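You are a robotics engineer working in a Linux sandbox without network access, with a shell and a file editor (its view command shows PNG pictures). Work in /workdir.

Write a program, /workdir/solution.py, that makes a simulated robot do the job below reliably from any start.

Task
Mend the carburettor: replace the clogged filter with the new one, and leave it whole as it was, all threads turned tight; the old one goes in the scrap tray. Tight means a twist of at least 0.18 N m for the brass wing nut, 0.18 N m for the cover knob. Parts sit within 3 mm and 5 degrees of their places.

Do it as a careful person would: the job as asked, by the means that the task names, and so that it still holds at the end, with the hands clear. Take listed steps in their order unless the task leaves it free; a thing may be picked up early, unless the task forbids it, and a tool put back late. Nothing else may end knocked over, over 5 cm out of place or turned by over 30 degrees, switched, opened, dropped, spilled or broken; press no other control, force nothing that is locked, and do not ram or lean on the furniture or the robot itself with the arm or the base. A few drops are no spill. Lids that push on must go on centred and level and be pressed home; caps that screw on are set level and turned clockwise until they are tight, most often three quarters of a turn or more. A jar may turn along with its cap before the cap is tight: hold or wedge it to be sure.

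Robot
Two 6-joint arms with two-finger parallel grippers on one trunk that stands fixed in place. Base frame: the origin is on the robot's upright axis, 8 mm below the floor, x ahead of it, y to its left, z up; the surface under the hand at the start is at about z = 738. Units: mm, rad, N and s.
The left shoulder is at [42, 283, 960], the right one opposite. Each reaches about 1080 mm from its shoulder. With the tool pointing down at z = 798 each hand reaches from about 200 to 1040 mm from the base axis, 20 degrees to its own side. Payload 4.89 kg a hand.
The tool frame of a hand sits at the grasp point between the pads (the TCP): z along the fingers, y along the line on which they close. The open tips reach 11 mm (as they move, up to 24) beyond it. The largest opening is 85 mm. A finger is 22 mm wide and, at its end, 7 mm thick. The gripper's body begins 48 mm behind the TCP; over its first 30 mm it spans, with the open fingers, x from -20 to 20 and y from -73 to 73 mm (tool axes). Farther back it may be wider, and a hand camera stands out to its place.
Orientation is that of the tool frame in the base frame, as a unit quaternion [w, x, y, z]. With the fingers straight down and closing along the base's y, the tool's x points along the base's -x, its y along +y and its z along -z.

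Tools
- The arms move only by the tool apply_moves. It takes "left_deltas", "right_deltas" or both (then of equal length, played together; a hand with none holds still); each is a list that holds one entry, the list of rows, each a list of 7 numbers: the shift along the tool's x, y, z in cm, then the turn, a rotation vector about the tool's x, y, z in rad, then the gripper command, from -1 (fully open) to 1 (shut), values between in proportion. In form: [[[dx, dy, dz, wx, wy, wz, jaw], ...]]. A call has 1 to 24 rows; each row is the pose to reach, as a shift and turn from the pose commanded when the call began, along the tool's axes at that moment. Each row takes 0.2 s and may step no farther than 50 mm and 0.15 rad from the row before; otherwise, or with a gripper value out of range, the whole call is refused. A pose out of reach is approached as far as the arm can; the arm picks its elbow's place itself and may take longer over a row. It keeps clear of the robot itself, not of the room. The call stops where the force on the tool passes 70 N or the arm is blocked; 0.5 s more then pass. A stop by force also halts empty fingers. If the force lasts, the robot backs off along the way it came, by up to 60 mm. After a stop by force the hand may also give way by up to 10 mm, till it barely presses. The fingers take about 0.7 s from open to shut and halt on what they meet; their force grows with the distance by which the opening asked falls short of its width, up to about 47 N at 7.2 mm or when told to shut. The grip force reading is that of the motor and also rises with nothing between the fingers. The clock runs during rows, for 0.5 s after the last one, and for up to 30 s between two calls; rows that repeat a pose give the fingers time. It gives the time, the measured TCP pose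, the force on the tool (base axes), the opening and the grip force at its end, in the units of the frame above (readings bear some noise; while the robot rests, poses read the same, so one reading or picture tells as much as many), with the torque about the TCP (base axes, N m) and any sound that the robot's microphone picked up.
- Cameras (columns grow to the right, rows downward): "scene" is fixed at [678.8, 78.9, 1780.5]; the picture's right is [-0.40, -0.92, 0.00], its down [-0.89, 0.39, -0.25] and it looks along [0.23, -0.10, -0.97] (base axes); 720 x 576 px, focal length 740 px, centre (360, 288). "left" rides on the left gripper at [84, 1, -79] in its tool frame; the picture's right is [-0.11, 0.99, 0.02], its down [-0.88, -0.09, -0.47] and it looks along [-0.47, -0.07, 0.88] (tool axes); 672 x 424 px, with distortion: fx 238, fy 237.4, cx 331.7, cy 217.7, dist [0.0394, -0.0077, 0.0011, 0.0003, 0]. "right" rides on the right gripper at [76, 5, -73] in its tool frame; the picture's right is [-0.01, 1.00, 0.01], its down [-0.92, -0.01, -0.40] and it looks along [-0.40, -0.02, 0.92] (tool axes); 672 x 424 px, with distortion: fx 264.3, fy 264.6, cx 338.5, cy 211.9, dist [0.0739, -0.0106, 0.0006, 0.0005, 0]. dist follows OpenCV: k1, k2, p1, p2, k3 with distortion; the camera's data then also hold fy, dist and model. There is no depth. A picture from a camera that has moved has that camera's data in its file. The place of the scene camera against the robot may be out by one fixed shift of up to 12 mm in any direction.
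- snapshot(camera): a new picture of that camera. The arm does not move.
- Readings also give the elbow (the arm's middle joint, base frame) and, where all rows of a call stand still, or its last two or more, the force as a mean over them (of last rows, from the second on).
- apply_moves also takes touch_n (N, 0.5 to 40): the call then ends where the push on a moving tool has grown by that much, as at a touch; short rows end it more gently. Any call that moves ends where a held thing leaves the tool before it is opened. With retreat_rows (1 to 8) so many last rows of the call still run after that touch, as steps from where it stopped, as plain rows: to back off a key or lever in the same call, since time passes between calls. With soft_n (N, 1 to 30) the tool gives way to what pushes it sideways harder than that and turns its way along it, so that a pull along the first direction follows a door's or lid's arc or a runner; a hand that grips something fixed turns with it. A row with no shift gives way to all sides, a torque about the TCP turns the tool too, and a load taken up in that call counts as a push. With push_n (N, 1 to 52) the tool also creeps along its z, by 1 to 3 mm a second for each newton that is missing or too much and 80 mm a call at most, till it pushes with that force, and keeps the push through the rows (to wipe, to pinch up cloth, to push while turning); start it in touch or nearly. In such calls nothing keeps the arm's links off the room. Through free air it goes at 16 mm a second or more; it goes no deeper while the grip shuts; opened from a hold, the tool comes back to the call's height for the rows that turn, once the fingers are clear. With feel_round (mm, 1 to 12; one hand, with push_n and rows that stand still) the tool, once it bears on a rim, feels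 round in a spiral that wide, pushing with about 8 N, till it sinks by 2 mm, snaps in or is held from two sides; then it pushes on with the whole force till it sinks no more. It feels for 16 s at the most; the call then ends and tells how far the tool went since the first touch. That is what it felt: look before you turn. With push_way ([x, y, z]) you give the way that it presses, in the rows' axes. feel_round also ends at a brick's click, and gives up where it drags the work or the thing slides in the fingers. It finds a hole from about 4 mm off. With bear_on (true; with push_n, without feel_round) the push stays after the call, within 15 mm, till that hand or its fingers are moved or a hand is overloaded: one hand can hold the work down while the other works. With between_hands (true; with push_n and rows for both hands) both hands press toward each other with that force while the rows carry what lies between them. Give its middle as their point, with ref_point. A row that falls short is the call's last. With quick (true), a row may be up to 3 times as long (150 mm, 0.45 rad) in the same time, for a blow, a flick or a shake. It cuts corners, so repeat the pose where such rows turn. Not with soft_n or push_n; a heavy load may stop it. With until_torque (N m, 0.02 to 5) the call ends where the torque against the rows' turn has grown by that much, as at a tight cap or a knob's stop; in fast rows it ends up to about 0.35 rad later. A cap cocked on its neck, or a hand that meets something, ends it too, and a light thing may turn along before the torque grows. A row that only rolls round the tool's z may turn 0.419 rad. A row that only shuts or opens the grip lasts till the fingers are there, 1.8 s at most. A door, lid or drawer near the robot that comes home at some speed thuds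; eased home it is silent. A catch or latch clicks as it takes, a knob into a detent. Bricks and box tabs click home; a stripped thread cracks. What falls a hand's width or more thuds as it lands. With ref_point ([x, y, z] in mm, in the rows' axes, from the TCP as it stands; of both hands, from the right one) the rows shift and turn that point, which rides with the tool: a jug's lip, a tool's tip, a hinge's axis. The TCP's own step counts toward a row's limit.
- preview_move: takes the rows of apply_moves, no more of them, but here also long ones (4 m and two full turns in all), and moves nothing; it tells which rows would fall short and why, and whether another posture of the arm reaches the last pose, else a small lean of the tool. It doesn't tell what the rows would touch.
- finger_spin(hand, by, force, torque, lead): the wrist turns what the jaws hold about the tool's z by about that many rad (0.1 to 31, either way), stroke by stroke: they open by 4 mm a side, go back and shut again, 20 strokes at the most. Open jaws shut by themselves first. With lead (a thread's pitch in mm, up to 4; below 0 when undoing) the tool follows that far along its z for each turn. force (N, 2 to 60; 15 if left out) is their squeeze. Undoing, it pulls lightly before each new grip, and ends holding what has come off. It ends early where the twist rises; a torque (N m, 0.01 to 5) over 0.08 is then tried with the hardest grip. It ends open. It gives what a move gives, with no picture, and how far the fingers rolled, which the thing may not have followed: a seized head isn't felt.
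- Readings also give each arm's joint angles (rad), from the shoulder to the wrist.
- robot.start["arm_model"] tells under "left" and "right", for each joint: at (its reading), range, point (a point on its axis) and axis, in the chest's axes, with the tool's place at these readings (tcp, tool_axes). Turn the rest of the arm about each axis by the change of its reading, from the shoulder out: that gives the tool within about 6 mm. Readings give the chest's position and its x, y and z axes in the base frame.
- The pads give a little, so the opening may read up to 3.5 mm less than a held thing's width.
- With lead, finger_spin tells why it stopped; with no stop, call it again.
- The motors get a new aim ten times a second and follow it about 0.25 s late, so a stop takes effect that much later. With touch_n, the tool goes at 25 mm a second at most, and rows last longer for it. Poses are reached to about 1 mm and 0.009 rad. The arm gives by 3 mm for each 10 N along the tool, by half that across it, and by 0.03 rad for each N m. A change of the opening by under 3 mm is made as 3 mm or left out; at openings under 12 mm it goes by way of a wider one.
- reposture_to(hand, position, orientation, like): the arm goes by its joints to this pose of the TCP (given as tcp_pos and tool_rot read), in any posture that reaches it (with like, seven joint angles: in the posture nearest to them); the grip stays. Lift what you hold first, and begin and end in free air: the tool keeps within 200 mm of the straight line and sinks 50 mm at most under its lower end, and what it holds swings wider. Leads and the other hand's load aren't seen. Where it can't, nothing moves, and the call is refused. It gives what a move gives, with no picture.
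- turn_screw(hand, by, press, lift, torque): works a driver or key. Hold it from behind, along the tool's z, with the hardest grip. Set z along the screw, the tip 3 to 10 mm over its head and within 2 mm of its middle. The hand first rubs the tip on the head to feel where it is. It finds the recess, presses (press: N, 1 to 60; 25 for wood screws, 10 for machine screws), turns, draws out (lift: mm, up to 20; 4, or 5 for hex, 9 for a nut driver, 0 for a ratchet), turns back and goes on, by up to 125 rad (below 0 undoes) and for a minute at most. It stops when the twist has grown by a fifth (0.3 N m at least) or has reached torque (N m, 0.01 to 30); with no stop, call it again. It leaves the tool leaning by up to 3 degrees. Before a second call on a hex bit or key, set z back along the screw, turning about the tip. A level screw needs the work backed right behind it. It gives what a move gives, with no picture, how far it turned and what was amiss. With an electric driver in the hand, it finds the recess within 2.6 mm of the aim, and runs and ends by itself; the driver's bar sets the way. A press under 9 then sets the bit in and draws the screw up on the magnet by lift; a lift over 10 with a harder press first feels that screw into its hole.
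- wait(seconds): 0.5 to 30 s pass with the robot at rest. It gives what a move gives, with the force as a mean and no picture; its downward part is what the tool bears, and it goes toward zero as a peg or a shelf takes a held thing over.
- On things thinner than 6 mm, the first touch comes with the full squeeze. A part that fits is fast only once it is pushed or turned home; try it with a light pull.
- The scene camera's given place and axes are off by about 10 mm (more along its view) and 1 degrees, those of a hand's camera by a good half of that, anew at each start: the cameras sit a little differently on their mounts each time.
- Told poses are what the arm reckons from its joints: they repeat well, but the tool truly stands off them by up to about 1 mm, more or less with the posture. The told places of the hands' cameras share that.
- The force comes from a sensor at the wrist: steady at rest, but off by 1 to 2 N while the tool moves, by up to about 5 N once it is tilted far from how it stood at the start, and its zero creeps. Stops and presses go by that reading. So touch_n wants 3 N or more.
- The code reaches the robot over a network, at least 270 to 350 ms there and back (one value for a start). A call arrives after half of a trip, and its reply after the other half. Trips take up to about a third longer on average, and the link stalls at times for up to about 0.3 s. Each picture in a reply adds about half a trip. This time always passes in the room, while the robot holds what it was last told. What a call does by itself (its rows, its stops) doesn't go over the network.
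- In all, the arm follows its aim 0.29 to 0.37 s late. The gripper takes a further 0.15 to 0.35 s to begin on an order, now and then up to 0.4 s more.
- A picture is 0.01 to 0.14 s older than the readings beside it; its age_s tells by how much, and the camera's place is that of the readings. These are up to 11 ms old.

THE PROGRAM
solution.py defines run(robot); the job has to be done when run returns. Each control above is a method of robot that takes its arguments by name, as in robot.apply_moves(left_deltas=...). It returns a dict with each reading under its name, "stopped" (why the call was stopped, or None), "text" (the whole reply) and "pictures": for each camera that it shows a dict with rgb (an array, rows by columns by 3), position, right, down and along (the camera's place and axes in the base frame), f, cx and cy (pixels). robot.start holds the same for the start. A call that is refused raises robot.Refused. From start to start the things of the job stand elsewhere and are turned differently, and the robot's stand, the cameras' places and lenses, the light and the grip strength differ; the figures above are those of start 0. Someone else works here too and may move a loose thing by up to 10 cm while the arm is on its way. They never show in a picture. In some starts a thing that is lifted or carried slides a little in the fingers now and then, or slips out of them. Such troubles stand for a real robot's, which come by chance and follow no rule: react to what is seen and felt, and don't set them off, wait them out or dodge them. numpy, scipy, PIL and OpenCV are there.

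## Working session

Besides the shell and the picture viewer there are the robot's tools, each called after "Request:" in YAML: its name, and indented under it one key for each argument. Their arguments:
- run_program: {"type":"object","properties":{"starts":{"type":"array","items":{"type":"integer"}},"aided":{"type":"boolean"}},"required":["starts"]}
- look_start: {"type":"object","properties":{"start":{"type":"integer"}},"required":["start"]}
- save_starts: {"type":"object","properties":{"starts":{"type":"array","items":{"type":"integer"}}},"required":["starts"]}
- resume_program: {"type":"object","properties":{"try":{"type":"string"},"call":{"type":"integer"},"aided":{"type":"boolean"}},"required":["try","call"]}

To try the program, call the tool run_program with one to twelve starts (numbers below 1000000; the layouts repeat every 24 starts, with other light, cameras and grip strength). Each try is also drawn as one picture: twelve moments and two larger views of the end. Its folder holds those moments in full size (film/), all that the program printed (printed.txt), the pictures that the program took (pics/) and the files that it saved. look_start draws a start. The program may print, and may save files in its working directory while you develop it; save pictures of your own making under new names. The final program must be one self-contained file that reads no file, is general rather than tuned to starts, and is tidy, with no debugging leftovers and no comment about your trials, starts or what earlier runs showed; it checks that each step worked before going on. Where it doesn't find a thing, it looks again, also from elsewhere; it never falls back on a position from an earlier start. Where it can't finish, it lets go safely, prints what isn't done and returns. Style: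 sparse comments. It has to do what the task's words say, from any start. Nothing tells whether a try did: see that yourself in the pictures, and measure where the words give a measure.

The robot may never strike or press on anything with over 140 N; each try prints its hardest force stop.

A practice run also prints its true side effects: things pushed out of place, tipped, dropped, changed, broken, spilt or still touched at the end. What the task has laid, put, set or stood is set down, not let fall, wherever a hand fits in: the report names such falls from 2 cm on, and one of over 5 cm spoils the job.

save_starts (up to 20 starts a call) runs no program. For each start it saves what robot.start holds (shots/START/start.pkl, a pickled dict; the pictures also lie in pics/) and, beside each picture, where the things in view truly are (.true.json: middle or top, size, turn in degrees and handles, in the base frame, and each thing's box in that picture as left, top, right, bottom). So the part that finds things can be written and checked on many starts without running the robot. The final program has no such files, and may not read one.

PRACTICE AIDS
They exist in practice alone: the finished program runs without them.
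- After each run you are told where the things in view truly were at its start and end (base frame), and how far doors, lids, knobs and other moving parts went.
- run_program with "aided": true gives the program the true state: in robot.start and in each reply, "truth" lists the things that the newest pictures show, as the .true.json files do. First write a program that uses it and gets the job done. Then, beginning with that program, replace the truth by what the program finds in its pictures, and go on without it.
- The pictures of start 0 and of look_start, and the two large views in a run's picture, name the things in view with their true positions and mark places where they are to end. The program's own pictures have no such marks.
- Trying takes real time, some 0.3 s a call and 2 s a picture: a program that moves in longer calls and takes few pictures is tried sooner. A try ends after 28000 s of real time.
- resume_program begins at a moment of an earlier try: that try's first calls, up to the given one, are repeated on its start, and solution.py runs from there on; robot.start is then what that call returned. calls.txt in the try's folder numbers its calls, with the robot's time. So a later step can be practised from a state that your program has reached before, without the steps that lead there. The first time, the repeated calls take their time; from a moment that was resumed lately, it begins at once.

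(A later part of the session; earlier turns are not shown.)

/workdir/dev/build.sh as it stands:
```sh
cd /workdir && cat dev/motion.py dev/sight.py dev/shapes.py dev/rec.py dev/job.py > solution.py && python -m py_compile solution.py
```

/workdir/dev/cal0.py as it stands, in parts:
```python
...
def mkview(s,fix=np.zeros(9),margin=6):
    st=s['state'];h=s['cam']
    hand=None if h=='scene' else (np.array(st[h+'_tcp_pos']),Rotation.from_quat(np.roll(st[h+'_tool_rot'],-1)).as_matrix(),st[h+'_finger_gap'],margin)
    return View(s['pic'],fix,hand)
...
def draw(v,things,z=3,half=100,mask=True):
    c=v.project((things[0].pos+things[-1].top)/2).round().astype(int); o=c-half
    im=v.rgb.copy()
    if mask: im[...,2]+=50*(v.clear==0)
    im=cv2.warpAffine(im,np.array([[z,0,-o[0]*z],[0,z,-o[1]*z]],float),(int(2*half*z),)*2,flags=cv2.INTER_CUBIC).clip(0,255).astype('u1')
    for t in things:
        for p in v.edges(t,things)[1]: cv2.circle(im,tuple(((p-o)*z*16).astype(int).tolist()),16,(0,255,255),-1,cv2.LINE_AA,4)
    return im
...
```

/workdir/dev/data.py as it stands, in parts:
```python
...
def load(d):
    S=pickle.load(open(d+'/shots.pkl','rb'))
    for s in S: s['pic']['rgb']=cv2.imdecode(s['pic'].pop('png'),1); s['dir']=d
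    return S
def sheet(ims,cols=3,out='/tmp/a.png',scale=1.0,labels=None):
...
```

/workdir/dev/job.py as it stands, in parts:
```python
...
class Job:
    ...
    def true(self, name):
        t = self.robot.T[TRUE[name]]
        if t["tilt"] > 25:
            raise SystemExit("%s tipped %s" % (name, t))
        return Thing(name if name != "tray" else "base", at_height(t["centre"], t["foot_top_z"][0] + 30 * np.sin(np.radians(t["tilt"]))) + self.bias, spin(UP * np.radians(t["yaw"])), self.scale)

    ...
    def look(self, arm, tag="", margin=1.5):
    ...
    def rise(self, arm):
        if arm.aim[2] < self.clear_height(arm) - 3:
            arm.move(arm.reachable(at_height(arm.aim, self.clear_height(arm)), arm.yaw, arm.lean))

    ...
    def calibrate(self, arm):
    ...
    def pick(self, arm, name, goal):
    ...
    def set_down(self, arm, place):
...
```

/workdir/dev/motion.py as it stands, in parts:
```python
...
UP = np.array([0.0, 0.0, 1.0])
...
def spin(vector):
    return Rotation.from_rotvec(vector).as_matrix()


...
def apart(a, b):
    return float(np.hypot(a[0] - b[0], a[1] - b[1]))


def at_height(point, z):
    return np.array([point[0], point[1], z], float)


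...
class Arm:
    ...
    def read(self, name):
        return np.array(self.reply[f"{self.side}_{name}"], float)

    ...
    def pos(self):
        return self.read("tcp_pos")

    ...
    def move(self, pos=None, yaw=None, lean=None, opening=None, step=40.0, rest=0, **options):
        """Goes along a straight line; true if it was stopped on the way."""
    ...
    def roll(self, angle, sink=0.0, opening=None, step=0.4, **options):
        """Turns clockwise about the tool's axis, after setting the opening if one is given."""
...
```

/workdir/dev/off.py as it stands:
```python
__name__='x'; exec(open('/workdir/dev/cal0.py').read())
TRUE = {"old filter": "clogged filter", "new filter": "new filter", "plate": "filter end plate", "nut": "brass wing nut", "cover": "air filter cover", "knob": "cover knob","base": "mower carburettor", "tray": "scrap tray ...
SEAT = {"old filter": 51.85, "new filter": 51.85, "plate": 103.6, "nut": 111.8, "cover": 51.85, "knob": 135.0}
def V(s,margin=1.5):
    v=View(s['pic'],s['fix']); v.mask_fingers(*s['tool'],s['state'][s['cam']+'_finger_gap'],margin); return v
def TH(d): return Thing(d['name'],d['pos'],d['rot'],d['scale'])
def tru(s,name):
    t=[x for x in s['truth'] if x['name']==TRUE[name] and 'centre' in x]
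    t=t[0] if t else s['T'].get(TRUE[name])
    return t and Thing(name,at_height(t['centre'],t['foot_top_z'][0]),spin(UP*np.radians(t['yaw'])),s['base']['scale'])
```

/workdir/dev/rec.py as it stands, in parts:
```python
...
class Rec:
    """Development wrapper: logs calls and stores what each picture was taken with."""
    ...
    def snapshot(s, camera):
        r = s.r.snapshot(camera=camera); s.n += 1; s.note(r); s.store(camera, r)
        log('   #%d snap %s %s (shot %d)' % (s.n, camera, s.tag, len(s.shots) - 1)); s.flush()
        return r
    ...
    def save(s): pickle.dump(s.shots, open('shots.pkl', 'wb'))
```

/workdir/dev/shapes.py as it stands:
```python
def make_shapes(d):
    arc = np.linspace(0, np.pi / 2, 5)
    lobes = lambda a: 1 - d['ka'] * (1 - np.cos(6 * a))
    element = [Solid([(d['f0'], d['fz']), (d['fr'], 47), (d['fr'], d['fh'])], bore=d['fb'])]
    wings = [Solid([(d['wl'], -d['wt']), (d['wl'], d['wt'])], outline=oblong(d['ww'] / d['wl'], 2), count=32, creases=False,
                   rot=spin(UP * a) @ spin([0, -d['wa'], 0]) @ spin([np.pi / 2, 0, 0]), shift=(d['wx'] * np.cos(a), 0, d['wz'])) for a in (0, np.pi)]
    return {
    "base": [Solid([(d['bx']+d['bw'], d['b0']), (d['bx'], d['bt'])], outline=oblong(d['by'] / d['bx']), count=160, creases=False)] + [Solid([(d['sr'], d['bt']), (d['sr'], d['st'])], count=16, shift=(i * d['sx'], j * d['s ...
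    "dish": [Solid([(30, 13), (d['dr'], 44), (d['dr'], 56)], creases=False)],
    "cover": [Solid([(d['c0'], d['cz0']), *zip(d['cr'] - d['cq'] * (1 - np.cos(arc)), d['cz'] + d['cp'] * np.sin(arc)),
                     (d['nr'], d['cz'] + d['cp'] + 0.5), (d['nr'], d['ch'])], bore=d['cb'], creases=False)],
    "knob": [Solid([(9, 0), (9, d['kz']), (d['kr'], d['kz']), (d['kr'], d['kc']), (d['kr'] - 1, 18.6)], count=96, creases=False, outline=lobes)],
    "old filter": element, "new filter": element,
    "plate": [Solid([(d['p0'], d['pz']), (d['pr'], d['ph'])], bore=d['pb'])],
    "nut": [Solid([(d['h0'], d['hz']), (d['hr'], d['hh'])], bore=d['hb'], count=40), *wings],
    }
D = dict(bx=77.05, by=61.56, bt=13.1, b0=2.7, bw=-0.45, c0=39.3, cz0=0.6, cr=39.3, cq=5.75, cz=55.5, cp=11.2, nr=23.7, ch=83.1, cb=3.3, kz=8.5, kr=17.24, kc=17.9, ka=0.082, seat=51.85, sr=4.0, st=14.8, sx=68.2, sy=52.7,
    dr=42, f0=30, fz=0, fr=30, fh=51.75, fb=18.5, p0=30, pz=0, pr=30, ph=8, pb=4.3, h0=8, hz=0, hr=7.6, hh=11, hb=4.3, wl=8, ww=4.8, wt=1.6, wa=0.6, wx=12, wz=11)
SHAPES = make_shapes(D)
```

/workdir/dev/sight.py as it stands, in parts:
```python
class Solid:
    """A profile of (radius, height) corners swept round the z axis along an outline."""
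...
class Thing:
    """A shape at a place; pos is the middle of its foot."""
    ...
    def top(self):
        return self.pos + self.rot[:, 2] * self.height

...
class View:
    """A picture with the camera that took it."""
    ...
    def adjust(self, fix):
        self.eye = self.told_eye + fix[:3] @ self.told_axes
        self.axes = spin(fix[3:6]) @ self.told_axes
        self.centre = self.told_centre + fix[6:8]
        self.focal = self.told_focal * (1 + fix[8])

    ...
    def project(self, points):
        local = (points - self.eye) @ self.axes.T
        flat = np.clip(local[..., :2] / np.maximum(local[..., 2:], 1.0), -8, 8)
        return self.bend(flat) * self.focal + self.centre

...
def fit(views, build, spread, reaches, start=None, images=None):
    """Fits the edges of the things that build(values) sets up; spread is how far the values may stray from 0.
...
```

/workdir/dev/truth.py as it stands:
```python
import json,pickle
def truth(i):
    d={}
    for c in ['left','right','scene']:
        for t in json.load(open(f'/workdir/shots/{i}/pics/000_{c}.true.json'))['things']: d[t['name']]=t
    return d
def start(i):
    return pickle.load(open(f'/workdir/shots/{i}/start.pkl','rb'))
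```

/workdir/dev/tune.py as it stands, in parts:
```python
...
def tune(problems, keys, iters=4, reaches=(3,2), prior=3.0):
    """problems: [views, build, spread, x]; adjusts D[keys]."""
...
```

View /tmp/a.png

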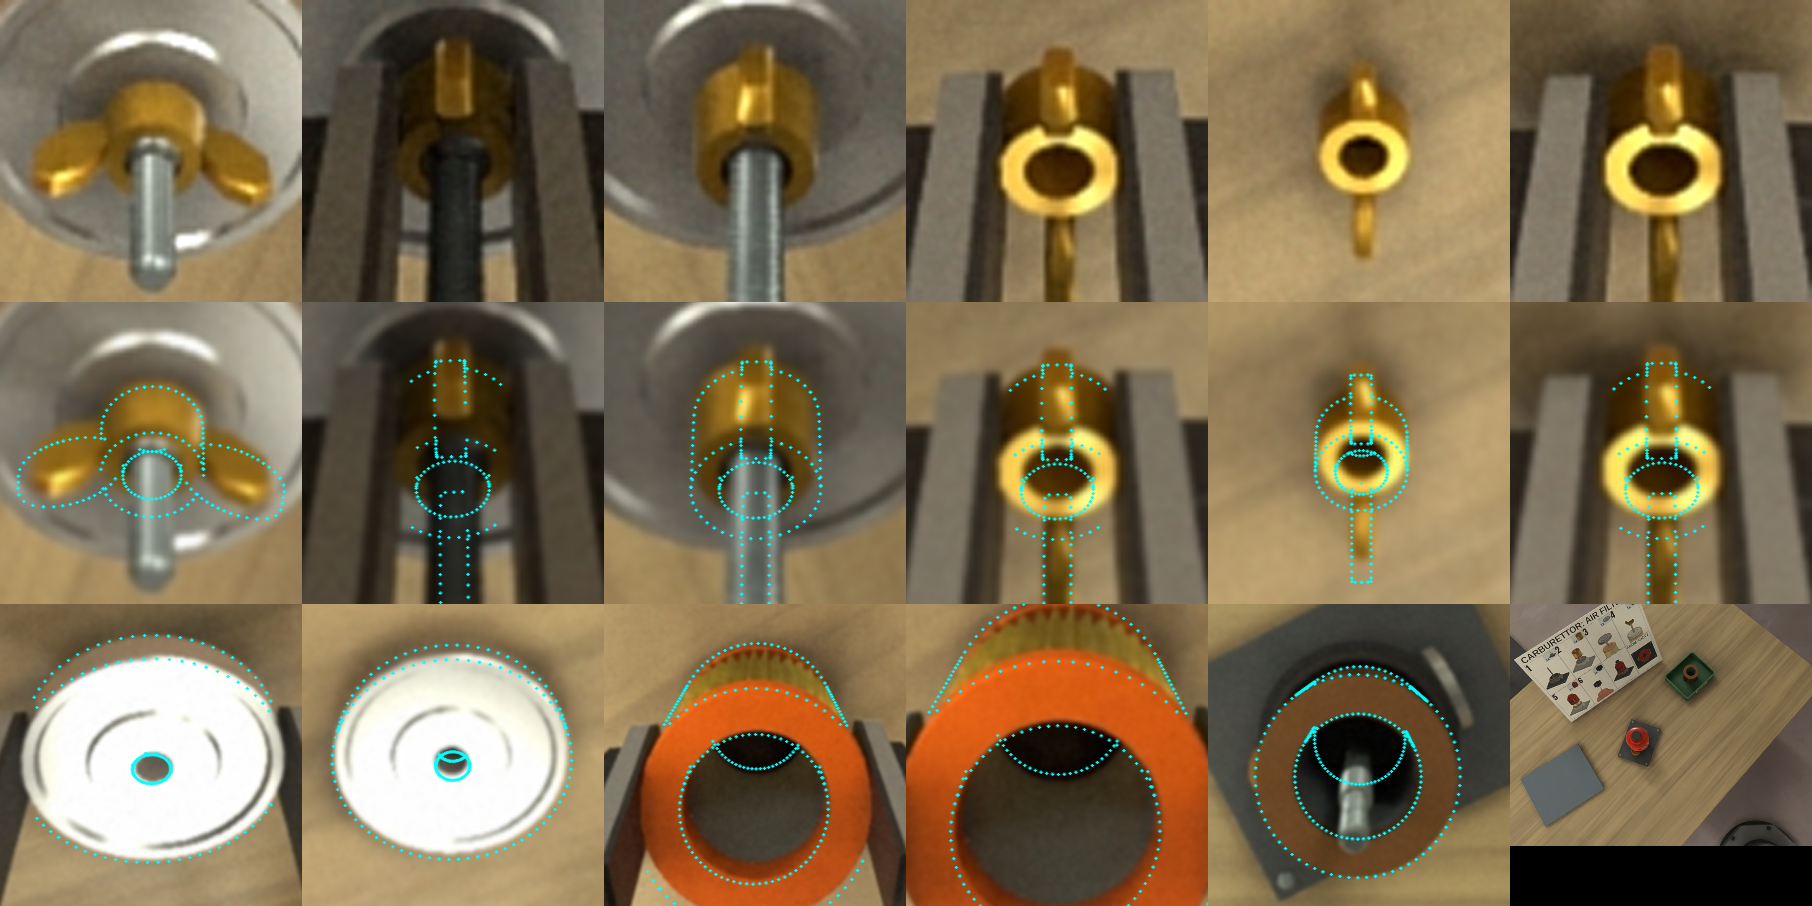

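```bash
cd /workdir && python3 - <<'E'
s=open('dev/shapes.py').read()
s=s.replace("""[Solid([(d['f0'], d['fz']), (d['fr'], 47), (d['fr'], d['fh'])], bore=d['fb'])]""","""[Solid([(d['fr'], d['fz']), (d['fr'], 4), (d['fm'], 6), (d['fm'], 46), (d['fr'], 48), (d['fr'], d['fh'])], bore=d['fb'])]""")
s=s.replace("""[Solid([(d['p0'], d['pz']), (d['pr'], d['ph'])], bore=d['pb'])]""","""[Solid([(d['p0'], d['pz']), (d['pr'], d['p1']), (d['pr'] - 1.2, d['p1'] + 1.2), (16, d['ph'])], bore=d['pb'])]""")
s=s.replace("""creases=False)],
    "cover\"""","""creases=False), Solid([(4.2, 50), (4.2, 122), (3.2, 123), (3.2, 146)], count=16)],
    "cover\"""")
s=s.replace("f0=30, fz=0","fm=29, p1=6, fz=0").replace("hr=7.6, hh=11","hr=7.4, hh=9.3").replace("wl=8, ww=4.8, wt=1.6, wa=0.6, wx=12, wz=11","wl=7, ww=4.8, wt=1.6, wa=0.6, wx=11.5, wz=10")
open('dev/shapes.py','w').write(s)
E
cat > /tmp/t.py <<'E'
exec(open('dev/off.py').read()); exec(open('dev/tune.py').read())
P={'nut':[],'plate':[],'filter':[]}
for d in ['runs/020_start3','runs/020_start5','runs/021_start2','runs/021_start9','runs/021_start17','runs/021_start18','runs/021_start0','runs/021_start10','runs/021_start1022']:
    S=load(d); seen={}
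    z0=S[0]['T']['mower carburettor']['foot_top_z'][0]
    for s in S:
        for n in ('nut','plate','old filter','new filter'):
            if not s['tag'].endswith(n) or s['tag'].startswith(('cracked','blocked')): continue
            seen[s['tag']]=seen.get(s['tag'],0)+1
            if seen[s['tag']]>2 or s['T'][TRUE[n]]['tilt']>0: continue
            t=tru(s,n); b=TH(s['base']); t.pos[2]+=b.pos[2]-z0+0.3; v=V(s); v.blockers=[Thing('dish',b.pos,scale=b.scale)]
            if apart(t.pos,b.pos)<2 and n=='nut' and not s['held']: t.pos[:2]=b.pos[:2]
            P[n.split()[-1]].append([[v],(lambda x,t=t:[Thing(t.name,t.pos+x[:3],spin(UP*x[3])@t.rot,t.scale)]),[1,1,.25,.03*(n=='nut')],None])
tune(P['nut'],dict(h0=1,hz=1,hr=1,hh=1,hb=1,wl=1,ww=1,wt=1,wa=.1,wx=1,wz=1),6)
tune(P['plate'],dict(p0=1,pz=1,pr=1,p1=1,ph=1,pb=1),4)
tune(P['filter'],dict(fr=1,fz=1,fm=1,fh=1,fb=1),4)
ims=[]
for k,ii,h in (('nut',(0,1,3,4,7,14,21,28,35,42,5,6),36),('plate',(0,1,4),70),('filter',(0,5,9),90)):
    for i in ii:
        v,b,sp,x=P[k][i]; ims.append(draw(v[0],b(x),151/h,h,False))
sheet(ims,6)
for k in P: X=np.array([p[3] for p in P[k]]); print(k,len(X),X.mean(0),X.std(0))
E
time python3 /tmp/t.py
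```

```text
0 mad 0.363 [0.74]
1 mad 0.316 [0.75]
2 mad 0.304 [0.76]
3 mad 0.297 [0.77]
4 mad 0.298 [0.77]
5 mad 0.290 [0.78]
{'h0': 8.15, 'hz': 1.226, 'hr': 7.17, 'hh': 10.359, 'hb': 4.285, 'wl': 7.792, 'ww': 5.247, 'wt': 1.685, 'wa': 0.62, 'wx': 10.994, 'wz': 10.213}
0 mad 0.348 [0.67]
1 mad 0.311 [0.71]
2 mad 0.306 [0.72]
3 mad 0.294 [0.74]
{'p0': 29.669, 'pz': 1.324, 'pr': 29.998, 'p1': 6.237, 'ph': 9.329, 'pb': 4.249}
0 mad 0.492 [0.65]
1 mad 0.426 [0.7]
2 mad 0.384 [0.74]
3 mad 0.362 [0.76]
{'fr': 29.616, 'fz': 2.891, 'fm': 29.364, 'fh': 53.076, 'fb': 18.499}
nut 55 [ 0.07  0.03  0.   -0.  ] [0.38 0.51 0.05 0.01]
plate 71 [ 0.1   0.01 -0.01  0.  ] [0.49 0.45 0.11 0.  ]
filter 97 [ 0.04 -0.1   0.03  0.  ] [0.53 0.46 0.14 0.  ]
real	0m14.280s
user	0m13.586s
sys	0m0.871s
```

View /tmp/a.png

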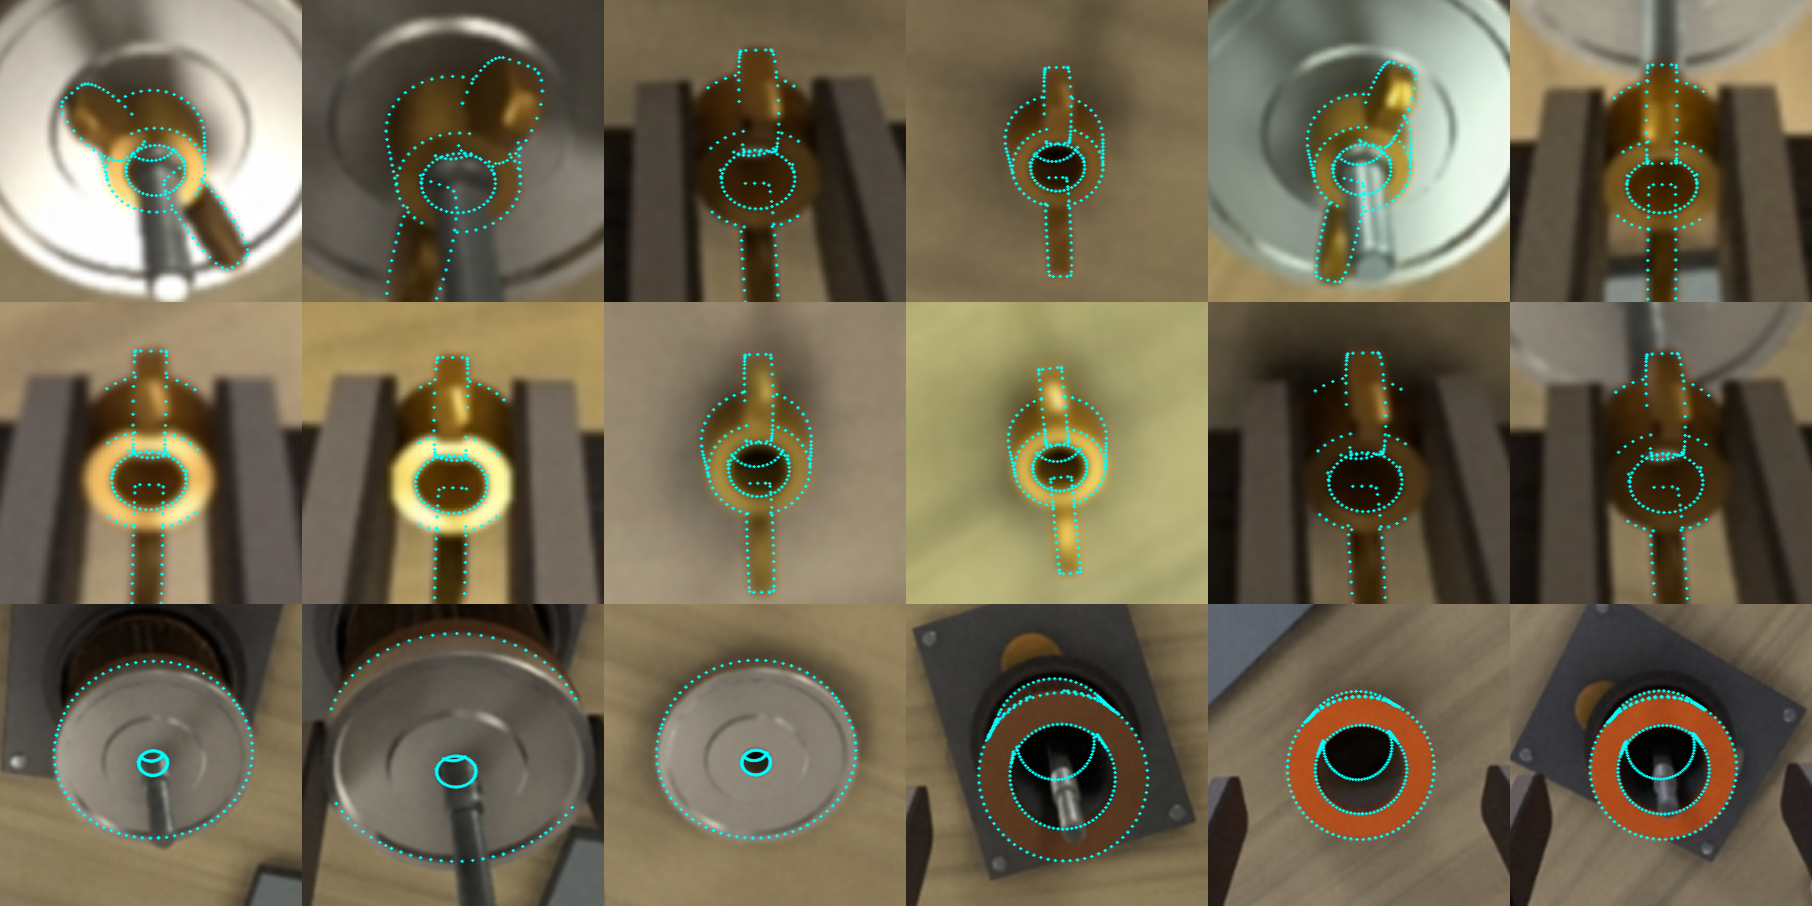

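```bash
cd /workdir && cat > /tmp/t.py <<'E'
exec(open('dev/off.py').read()); exec(open('dev/tune.py').read())
import copy
R=[];P=[]
for d in sorted(glob.glob('runs/02[01]_*')):
    S=load(d); T=S[-1]['T']; c=S[0]['T']['mower carburettor']
    st=(sum(c['size'])+sum(T['air filter cover']['size']))/(155+124+146+79.4*2+83.2)
    foot=at_height(c['centre'],c['foot_top_z'][0])
    for tag in ('cal','cal2'):
        views=[mkview(s) for s in S if s['tag']==tag]
        x,q,n,Th=calibrate(views,foot)
        R.append([st,Th[0].scale/st*100-100,*(Th[0].pos-foot),Th[1].top[2]-foot[2]-135.05*st,*x[:3],*x[3:6]*1000,x[13],x[14],x[15]*1000])
        P.append([views,foot,st,x])
    print(d[5:],c['size'],T['air filter cover']['size'],T['clogged filter']['size'],T['filter end plate']['size'],T['brass wing nut']['size'],np.array(R[-2])[:6],np.array(R[-1])[1:6])
R=np.array(R); print(R.mean(0)); print(R.std(0))
pickle.dump([p[1:] for p in P],open('/tmp/calx.pkl','wb'))
E
time python3 /tmp/t.py
```

```text
020_start3 [155.0, 124.0, 146.0] [79.0, 79.0, 83.0] [60.0, 60.0, 52.0] [60.0, 60.0, 8.0] [35.0, 17.0, 17.0] [ 1.    0.89 -0.56  0.44 -1.89 -0.79] [ 0.72 -0.34  0.4  -1.82 -0.95]
020_start5 [162.0, 130.0, 152.0] [83.0, 83.0, 87.0] [63.0, 63.0, 54.0] [63.0, 63.0, 9.0] [37.0, 17.0, 17.0] [ 1.04  0.78 -0.68  0.47 -2.61 -1.62] [ 0.63 -0.26  0.19 -2.16 -1.37]
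021_start0 [155.0, 124.0, 146.0] [80.0, 80.0, 83.0] [60.0, 60.0, 52.0] [60.0, 60.0, 8.0] [35.0, 17.0, 17.0] [ 1.   -0.01 -0.48  0.37  0.78  0.67] [0.19 0.14 0.89 0.27 0.43]
021_start10 [145.0, 116.0, 137.0] [74.0, 74.0, 78.0] [56.0, 56.0, 48.0] [56.0, 56.0, 8.0] [33.0, 15.0, 15.0] [ 0.94  0.3  -0.12 -0.3  -1.41 -1.13] [ 0.27 -0.67  0.49  0.02  0.26]
021_start1006 [143.0, 115.0, 135.0] [73.0, 73.0, 77.0] [55.0, 55.0, 48.0] [55.0, 55.0, 8.0] [32.0, 15.0, 15.0] [ 0.92  0.15 -0.14  0.43 -1.12 -1.02] [ 0.05 -0.56 -0.63  0.71  0.67]
021_start1011 [155.0, 124.0, 146.0] [79.0, 79.0, 83.0] [60.0, 60.0, 52.0] [60.0, 60.0, 8.0] [35.0, 17.0, 17.0] [ 1.    0.53 -0.12  0.22 -1.25 -0.64] [ 0.13  0.61  0.25 -0.15 -0.07]
021_start1022 [152.0, 122.0, 143.0] [78.0, 78.0, 82.0] [59.0, 59.0, 51.0] [59.0, 59.0, 8.0] [34.0, 16.0, 16.0] [ 0.98  0.04 -0.57 -0.22 -0.89 -0.94] [ 1.16 -0.52  0.09 -4.34 -2.9 ]
021_start12 [162.0, 130.0, 153.0] [83.0, 83.0, 87.0] [63.0, 63.0, 54.0] [63.0, 63.0, 9.0] [37.0, 17.0, 17.0] [ 1.05  0.06 -0.04 -0.33 -0.59 -0.61] [ 0.38  1.04 -0.   -0.86 -0.43]
021_start17 [139.0, 112.0, 131.0] [71.0, 71.0, 75.0] [54.0, 54.0, 46.0] [54.0, 54.0, 7.0] [32.0, 15.0, 15.0] [ 0.9   0.41  0.17 -0.27 -1.13 -0.72] [ 0.41  1.24 -0.07 -1.78 -1.38]
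021_start18 [148.0, 118.0, 139.0] [76.0, 76.0, 79.0] [57.0, 57.0, 49.0] [57.0, 57.0, 8.0] [34.0, 16.0, 16.0] [ 0.95  0.37  0.3  -0.15 -1.46 -1.08] [ 0.09 -0.09 -0.51 -0.52 -0.49]
021_start2 [145.0, 116.0, 137.0] [74.0, 74.0, 78.0] [56.0, 56.0, 48.0] [56.0, 56.0, 8.0] [33.0, 15.0, 15.0] [ 0.94  0.72 -0.02 -0.44 -3.24 -2.43] [ 0.24 -0.08  0.12 -0.16  0.05]
021_start20 [152.0, 122.0, 143.0] [78.0, 78.0, 82.0] [59.0, 59.0, 51.0] [59.0, 59.0, 8.0] [35.0, 16.0, 16.0] [ 0.98  0.17 -0.39  0.57 -1.94 -1.81] [ 0.   -0.38  0.09  0.09 -0.  ]
021_start21 [153.0, 122.0, 144.0] [78.0, 78.0, 82.0] [59.0, 59.0, 51.0] [59.0, 59.0, 8.0] [35.0, 16.0, 16.0] [ 0.99  0.3  -0.33  0.6  -0.79 -0.48] [ 0.49 -0.05  0.75 -0.92 -0.37]
021_start9 [149.0, 119.0, 140.0] [76.0, 76.0, 80.0] [57.0, 57.0, 50.0] [57.0, 57.0, 8.0] [34.0, 16.0, 16.0] [ 0.96  0.4  -0.05  0.34 -1.39 -0.97] [ 0.49  0.4   0.42 -2.42 -1.89]
[ 0.97  0.37 -0.09  0.15 -1.18 -0.79 -0.27  1.51  1.75 -0.57  1.21 -1.16  0.01  0.14 -2.32]
[0.04 0.29 0.47 0.39 1.15 0.85 3.26 3.85 6.06 7.18 6.95 5.56 0.32 0.41 1.97]
real	0m32.354s
user	0m31.943s
sys	0m0.580s
```

```bash
cd /workdir && cat > /tmp/t.py <<'E'
exec(open('dev/off.py').read()); exec(open('dev/tune.py').read())
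tt=[]
for d in sorted(glob.glob('runs/01[89]*')):
    S=pickle.load(open(d+'/shots.pkl','rb')); h=S[13]['cam']; tt.append(S[13]['state'][h+'_tcp_pos'][2]-S[0]['T']['cover knob']['foot_top_z'][1])
print(np.array(tt),np.mean(tt),S[13]['tag'],S[13]['state'][h+'_finger_gap'])
X=pickle.load(open('/tmp/calx.pkl','rb')); P=[];i=0
for d in sorted(glob.glob('runs/02[01]_*')):
    S=load(d)
    for tag in ('cal','cal2'):
        views=[mkview(s) for s in S if s['tag']==tag]; foot,st,x=X[i]; i+=1
        def B(y,views=views,foot=foot,st=st):
            for v in views: v.adjust(y[:9])
            s=st+y[12]; p=foot+y[9:12]
            return [Thing('base',p,spin(UP*y[13]),s),Thing('cover',p+UP*51.85*s,scale=s),Thing('knob',p+UP*(135*s+y[15]),spin(UP*y[14]),s)]
        s=.97+x[10]
        P.append([views,B,[4,4,4,.008,.008,.008,1,1,.005,3,3,.1,.0002,9,9,1.5],np.r_[x[:6],x[13:16],x[6:9]+UP*(140-144*s),s-st,x[9],x[11],x[12]]])
keys=dict(bx=1,by=1,bt=1,b0=1,bw=1,c0=1,cr=1,cq=1,cz=1,cp=1,nr=1,ch=1,kr=1,kz=1,sr=1,st=1,sx=1,sy=1)
print({k:D[k] for k in keys})
tune(P,keys,4,(2,1.5),10)
Y=np.array([p[3] for p in P]); sc=np.r_[1,1,1,1e3,1e3,1e3,1,1,1e3,1,1,1,1e3,1,1,1]; print((Y*sc).mean(0),(Y*sc).std(0),sep='\n')
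pickle.dump((D,[(p[3],x[0],x[1]) for p,x in zip(P,X)]),open('/tmp/caly.pkl','wb'))
for name,zs,ss in (('free',15,.05),):
    Z=np.array([fit(v,B,sp[:11]+[zs,ss]+sp[13:],[2,1.5,1.5],y)[0] for v,B,sp,y in P])*sc; print(name,Z.mean(0),Z.std(0),sep='\n')
E
time python3 /tmp/t.py; grep -B3 -A1 'snap .* touch' runs/019_start2/log.txt | cut -c1-330
```

```text
[24.3 24.2 24.5 23.4 23.9 23.6 23.5 24.3 23.8 24.  24.2 24.5 24.4] 24.04615384615384 touch 0.0
{'bx': 77.05, 'by': 61.56, 'bt': 13.1, 'b0': 2.7, 'bw': -0.45, 'c0': 39.3, 'cr': 39.3, 'cq': 5.75, 'cz': 55.5, 'cp': 11.2, 'nr': 23.7, 'ch': 83.1, 'kr': 17.24, 'kz': 8.5, 'sr': 4.0, 'st': 14.8, 'sx': 68.2, 'sy': 52.7}
0 mad 0.248 [0.91 0.87 0.9 ]
1 mad 0.238 [0.91 0.88 0.91]
2 mad 0.237 [0.91 0.88 0.91]
3 mad 0.236 [0.91 0.88 0.91]
{'bx': 77.221, 'by': 61.641, 'bt': 12.406, 'b0': 2.538, 'bw': -0.202, 'c0': 39.383, 'cr': 39.481, 'cq': 5.969, 'cz': 55.054, 'cp': 11.101, 'nr': 23.921, 'ch': 81.267, 'kr': 17.318, 'kz': 8.365, 'sr': 3.98, 'st': 14.412, 'sx': 68.229, 'sy': 52.728}
[-0.27  1.41  1.53 -0.37  1.14 -0.96 -0.01 -0.07 -1.09 -0.16  0.13 -0.01 -0.01  1.48  0.56 -0.01]
[3.26 3.76 6.09 7.37 6.96 5.43 0.3  0.43 2.48 0.47 0.38 0.07 0.07 0.74 0.31 0.7 ]
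free
[-0.27  1.25  1.61 -0.15  1.07 -1.15  0.04 -0.01 -1.05 -0.08  0.16 -0.46  1.05  1.48  0.56 -0.02]
[3.26 3.88 6.06 7.35 6.99 5.56 0.3  0.42 2.14 0.47 0.38 1.15 3.04 0.74 0.31 0.7 ]
real	0m56.507s
user	1m4.083s
sys	0m0.767s
grep: runs/019_start2/log.txt: No such file or directory
```

```bash
cd /workdir && cat > /tmp/t.py <<'E'
exec(open('dev/off.py').read())
from truth import *
for i in range(24):
    T=truth(i); T=T if isinstance(T,dict) else {t['name']:t for t in T}
    c=T['mower carburettor']; p=np.array([*c['centre'][:2],c['foot_top_z'][1]+28+8+242]); o=[]
    for sg in (1,-1):
        d=np.sqrt(apart(p,(60,420*sg))**2-134**2)-100; o.append(817-np.hypot(d,p[2]-960))
    print('%d:%.0f'%(i,max(o)),end=' ')
print()
for d in sorted(glob.glob('runs/02[01]_*')):
    S=pickle.load(open(d+'/shots.pkl','rb')); st=S[0]['T']['mower carburettor']['size'][0]/155
    for s in S:
        if s['tag'] in('cracked knob','lifted knob','over place knob'):
            R=s['tool'][1]; print('%d:%.1f'%((s['T']['cover knob']['yaw']-np.degrees(np.arctan2(-R[0,1],R[1,1])))%60,s['state'][s['cam']+'_finger_gap']/st),end=' ')
    print('|',end=' ')
ims=[]
for i in (0,3,7,11,13,14):
    s=start(i); v=View(s['pictures']['scene']); c=v.project(np.array(s['left_tcp_pos'])+[-30,0,80]).astype(int)
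    im=cv2.warpAffine(s['pictures']['scene']['rgb'],np.array([[1.,0,130-c[0]],[0,1,130-c[1]]]),(260,260)); ims.append(im)
sheet(ims,3,scale=1.6)
E
python3 /tmp/t.py
```

```text
0:10 1:84 2:17 3:84 4:43 5:74 6:73 7:96 8:79 9:88 10:10 11:66 12:17 13:94 14:67 15:108 16:72 17:38 18:37 19:84 20:6 21:24 22:61 23:58 
11:32.3 15:32.0 15:32.0 | 19:32.5 55:32.9 55:32.9 | 22:32.7 20:32.7 20:32.7 | 25:32.9 23:32.9 23:32.9 | 46:32.1 53:33.0 54:33.0 | 12:32.5 18:32.5 18:32.5 | 52:32.6 57:33.0 57:33.0 | 54:32.8 2:32.8 9:32.5 | 2:33.0 59:33.0 0:33.0 | 32:32.7 38:32.7 42:32.3 | 6:32.8 2:32.8 2:32.8 | 21:32.6 7:32.6 7:32.6 | 15:32.1 11:32.4 12:32.4 | 37:32.5 42:32.0 42:32.0 | 
```

View /tmp/a.png

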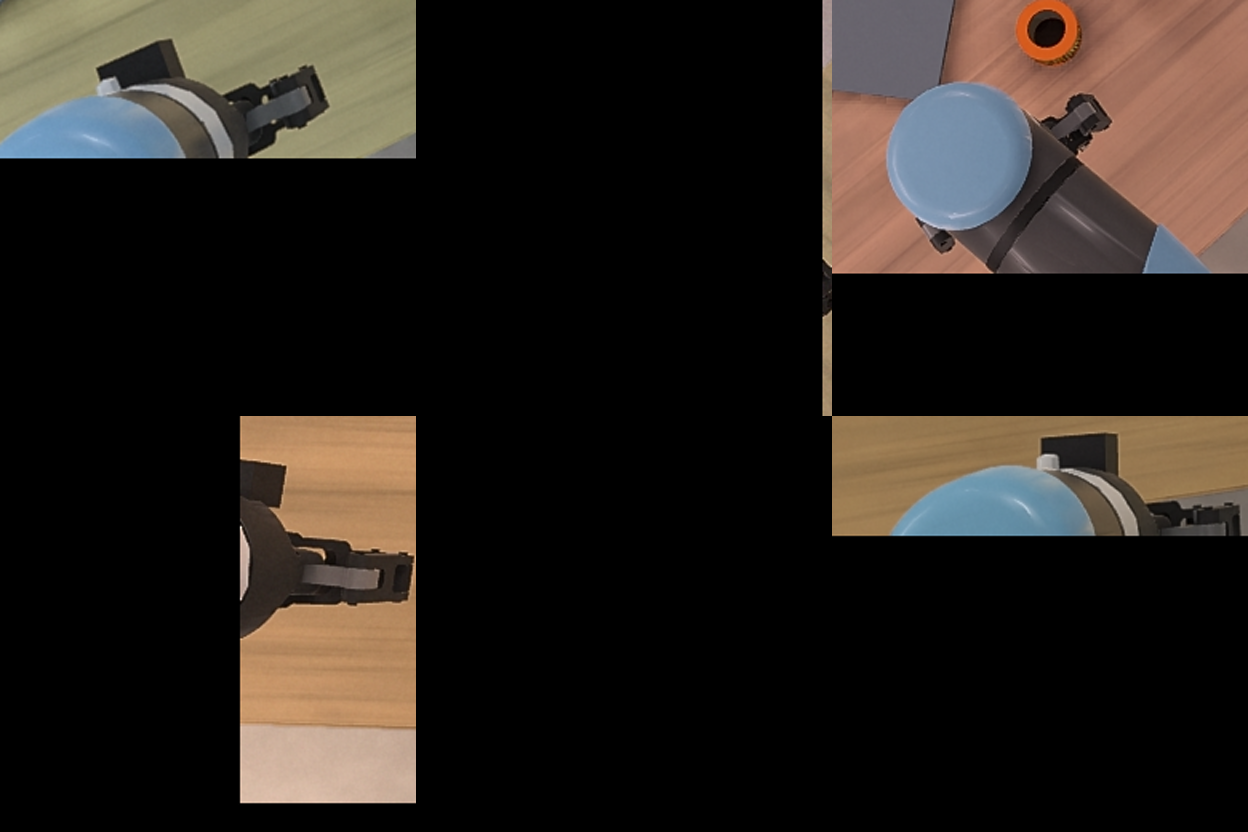

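```bash
cd /workdir && grep -n 'left plate\|TWISTS' runs/021_start9/log.txt | head; grep -B22 'TWISTS knob' runs/021_start9/log.txt | grep '#' | cut -c1-200 | sed 's/  */ /g' | head -8; sed -n '178,184p' runs/021_start9/calls.txt | cut -c1-100
cat > dev/exp1.py <<'E'

def run(robot):
    rec = Rec(robot)
    w = rec.wait(seconds=0.5); pics = {}
    for c in ('left', 'right', 'scene'): pics.update(rec.snapshot(camera=c)['pictures'])
    rec.start = {**w, 'pictures': pics}
    job = Job(rec); L, R = job.left, job.right
    try:
        job.scale = 0.96; job.base = job.true('base'); job.worker = job.busy = L; job.mounted = ['old filter']
        job.rise(L)
        for x in (950, 955, 960, 964, 968, 972):
            p = np.array([x, 420., 900]); sh = L.aim_rot.T @ (p - L.aim) / 10
            r = robot.preview_move(left_deltas=[[[*map(float, sh), 0, 0, 0, 0]]])
            print(x, round(817 - np.hypot(np.sqrt((x - 60) ** 2 - 134 ** 2) - 100, 182), 1), r['text'][:110].replace('\n', ' '))
        R.move([620, -120, 1080], -1.57, 0); R.move(lean=1.1)
        for name in ('plate', 'nut', 'knob', 'cover', 'new filter'):
            job.look(L, 'x')
            job.things[name] = job.true(name); place = job.things[name].pos.copy()
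            job.pick(L, name, place); back = L.aim + 150 * UP, L.yaw, L.lean
            L.move(back[0]); L.move([620, 150, 1050], 1.57, 0); L.move([620, -10, 1190], lean=1.4)
            job.look(R, 'under ' + name)
            if name == 'plate':
                L.move([620, 100, 1100], 1.57, 0); job.look(R, 'hand'); L.move([660, 60, 1100], yaw=0); job.look(R, 'hand')
            L.move([620, 150, 1050], 1.57, 0)
            L.move(*back); job.set_down(L, place)
    finally:
        rec.save()
E
cat dev/motion.py dev/sight.py dev/shapes.py dev/rec.py dev/job.py dev/exp1.py > solution.py
```

```text
281:   #186 snap left left plate (shot 45)
502:TWISTS nut 13 [0.22 0.28 0.34 0.29 0.25 0.22 0.17 0.31 0.44]
632:TWISTS knob 7 [0.1  0.21 0.28 0.37 0.28 0.26 0.46]
 #392 t778 l n1 [ 0. 0. 0. 0. -0. 0.08 0.38] p [807.3, 90.5, 877.2] q6 1.766 F [-0.6, -0.2, -0.2] M [-0.11, -0.5, 0.22] g 30.8 17.6 
 #393 t779 l n1 [ 0. 0. 0. 0. -0. 0.08 0.38] p [807.1, 90.5, 877.1] q6 1.686 F [-2.1, 0.5, 1.8] M [0.12, 0.32, 0.29] g 30.8 18.4 
 #394 t781 l n1 [ 0. 0. 0. -0. 0. 0.08 0.38] p [807.4, 90.7, 877.1] q6 1.609 F [0.8, 0.6, -0.3] M [0.2, 0.39, 0.38] g 30.8 17.9 
 #395 t782 l n1 [0. 0. 0. 0. 0. 0.08 0.38] p [807.4, 90.6, 877.1] q6 1.529 F [-0.4, -0.2, -0.3] M [-0.18, -0.49, 0.29] g 30.8 18.2 
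 #396 t783 l n1 [ 0. 0. 0. -0. -0. 0.08 0.38] p [807.2, 90.6, 877.0] q6 1.456 F [-1.1, 0.6, -0.1] M [-0.34, -0.55, 0.27] g 30.8 17.4 
 #397 t784 l n1 [0. 0. 0. 0. 0. 0.08 0.38] p [807.9, 90.6, 877.1] q6 1.37 F [-1.1, 1.9, 0.6] M [0.25, 0.49, 0.47] g 30.8 18.2 
178 348.3 s apply_moves
179 348.7 s snapshot
180 350.9 s apply_moves
181 352.6 s apply_moves
182 353.0 s snapshot
183 355.7 s apply_moves
184 357.3 s apply_moves
```

Request:
resume_program:
  try: "021_start9"
  call: 186
  aided: true

```text
start 9: the program ran to its end; ended at 585 s after 127 calls; force stops 0; side effects: none; picture: runs/022_start9/film.png
truly, at the start (base frame, mm): mower carburettor middle [808.0, 90.0, 792.0], turned -89.0 degrees; new filter middle [960.0, 319.0, 751.0], turned 173.0 degrees; air filter cover middle [808.0, 90.0, 812.0], turned -89.0 degrees; cover knob middle [808.0, 90.0, 861.0], turned -89.0 degrees; scrap tray top [923.0, -143.0, 727.0], turned -115.0 degrees; scrap tray middle [923.0, -143.0, 737.0], turned -115.0 degrees
truly, at the end (base frame, mm): mower carburettor middle [808.0, 91.0, 792.0], turned -88.0 degrees; new filter middle [960.0, 321.0, 752.0], turned 171.0 degrees; filter end plate middle [628.0, 91.0, 726.0], turned -89.0 degrees; air filter cover middle [630.0, -110.0, 762.0], turned -108.0 degrees; brass wing nut middle [639.0, -10.0, 730.0], turned -26.0 degrees; cover knob middle [628.0, 298.0, 731.0], turned -15.0 degrees; clogged filter middle [808.0, 91.0, 797.0], turned -88.0 degrees; scrap tray top [923.0, -143.0, 727.0], turned -115.0 degrees; air cleaner board middle [967.0, 477.0, 727.0], turned -144.0 degrees; air cleaner leaflet middle [1175.0, 30.0, 855.0], turned -94.0 degrees
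950 16.2 every row is in reach
955 11.3 every row is in reach
960 6.3 every row is in reach
964 2.4 every row is in reach
968 -1.5 every row is in reach
972 -5.5 left hand would fall short: row 1 (row 1: joint 3 at its end (1 is at the shoulder); short by 5.0 mm and 0.0 r
```

```bash
cd /workdir && cat > /tmp/t.py <<'E'
exec(open('dev/off.py').read())
S=load('runs/022_start9'); ims=[]
for s in S:
    if s['tag'].startswith(('under','hand')):
        v=V(s); st=s['state']; p=np.array(st['left_tcp_pos']); R=Rotation.from_quat(np.roll(st['left_tool_rot'],-1)).as_matrix()
        hand=s['tag']=='hand'; h=190 if hand else 70; z=190/h
        c=v.project(p+R@([30,0,-80] if hand else [0,0,30])).astype(int)
        im=cv2.warpAffine(s['pic']['rgb'],np.array([[z,0,(h-c[0])*z],[0,z,(h-c[1])*z]]),(380,380),flags=cv2.INTER_CUBIC)
        im=(255*(im/255.)**.6).astype('u1')
        if hand:
            for x in (-45,0,45,110):
                for y in (-45,0,45):
                    for zz in (-50,-100,-150):
                        if x*y==0 or x==110: cv2.circle(im,tuple(((v.project(p+R@[x,y/(1+(x>99)),zz])-c+h)*z).astype(int).tolist()),2,(255,0,0) if x>99 else (0,255,0),-1)
        ims.append(im)
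sheet(ims,4)
E
python3 /tmp/t.py
```

```text
(no output)
```

View /tmp/a.png

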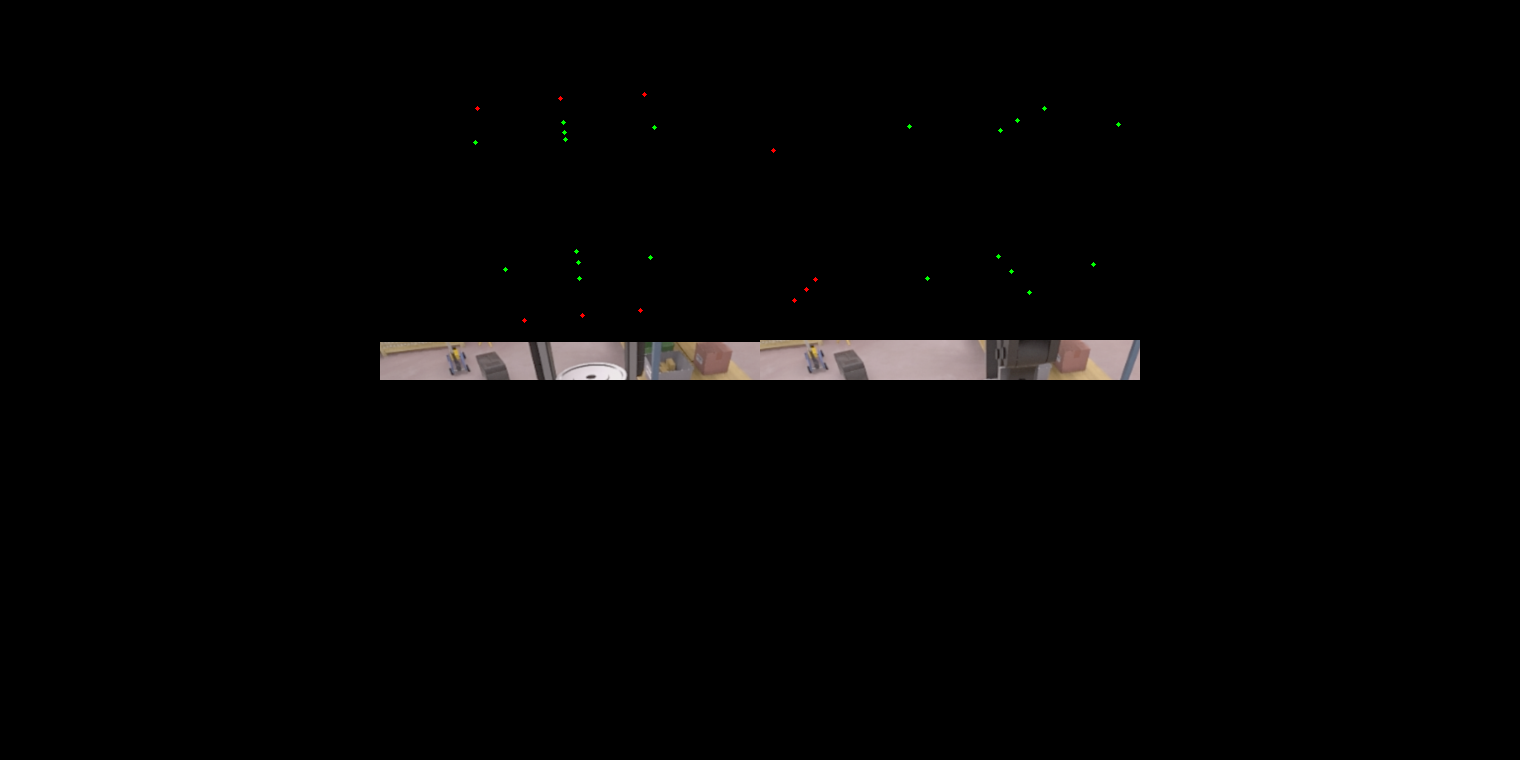

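```bash
cd /workdir && sed -i 's/R.move(lean=1.1)/R.move(lean=1.9)/; s/for x in (950.*/for x in ():/' dev/exp1.py && cat dev/motion.py dev/sight.py dev/shapes.py dev/rec.py dev/job.py dev/exp1.py > solution.py
```

```text
(no output)
```

Request:
resume_program:
  try: "021_start9"
  call: 186
  aided: true

```text
start 9: the program ran to its end; ended at 584 s after 121 calls; force stops 0; side effects: none; picture: runs/023_start9/film.png
truly, at the start (base frame, mm): mower carburettor middle [808.0, 90.0, 792.0], turned -89.0 degrees; new filter middle [960.0, 319.0, 751.0], turned 173.0 degrees; air filter cover middle [808.0, 90.0, 812.0], turned -89.0 degrees; cover knob middle [808.0, 90.0, 861.0], turned -89.0 degrees; scrap tray top [923.0, -143.0, 727.0], turned -115.0 degrees; scrap tray middle [923.0, -143.0, 737.0], turned -115.0 degrees
truly, at the end (base frame, mm): mower carburettor middle [808.0, 91.0, 792.0], turned -88.0 degrees; new filter middle [960.0, 321.0, 752.0], turned 172.0 degrees; filter end plate middle [628.0, 91.0, 726.0], turned -89.0 degrees; air filter cover middle [629.0, -110.0, 762.0], turned -108.0 degrees; brass wing nut middle [638.0, -10.0, 730.0], turned -25.0 degrees; cover knob middle [629.0, 299.0, 731.0], turned -16.0 degrees; clogged filter middle [808.0, 91.0, 797.0], turned -88.0 degrees; scrap tray top [923.0, -143.0, 727.0], turned -115.0 degrees; air cleaner board middle [967.0, 477.0, 727.0], turned -144.0 degrees; air cleaner leaflet middle [1175.0, 30.0, 855.0], turned -94.0 degrees
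```

```bash
cd /workdir && sed -i 's/022_start9/023_start9/' /tmp/t.py && python3 /tmp/t.py
```

```text
(no output)
```

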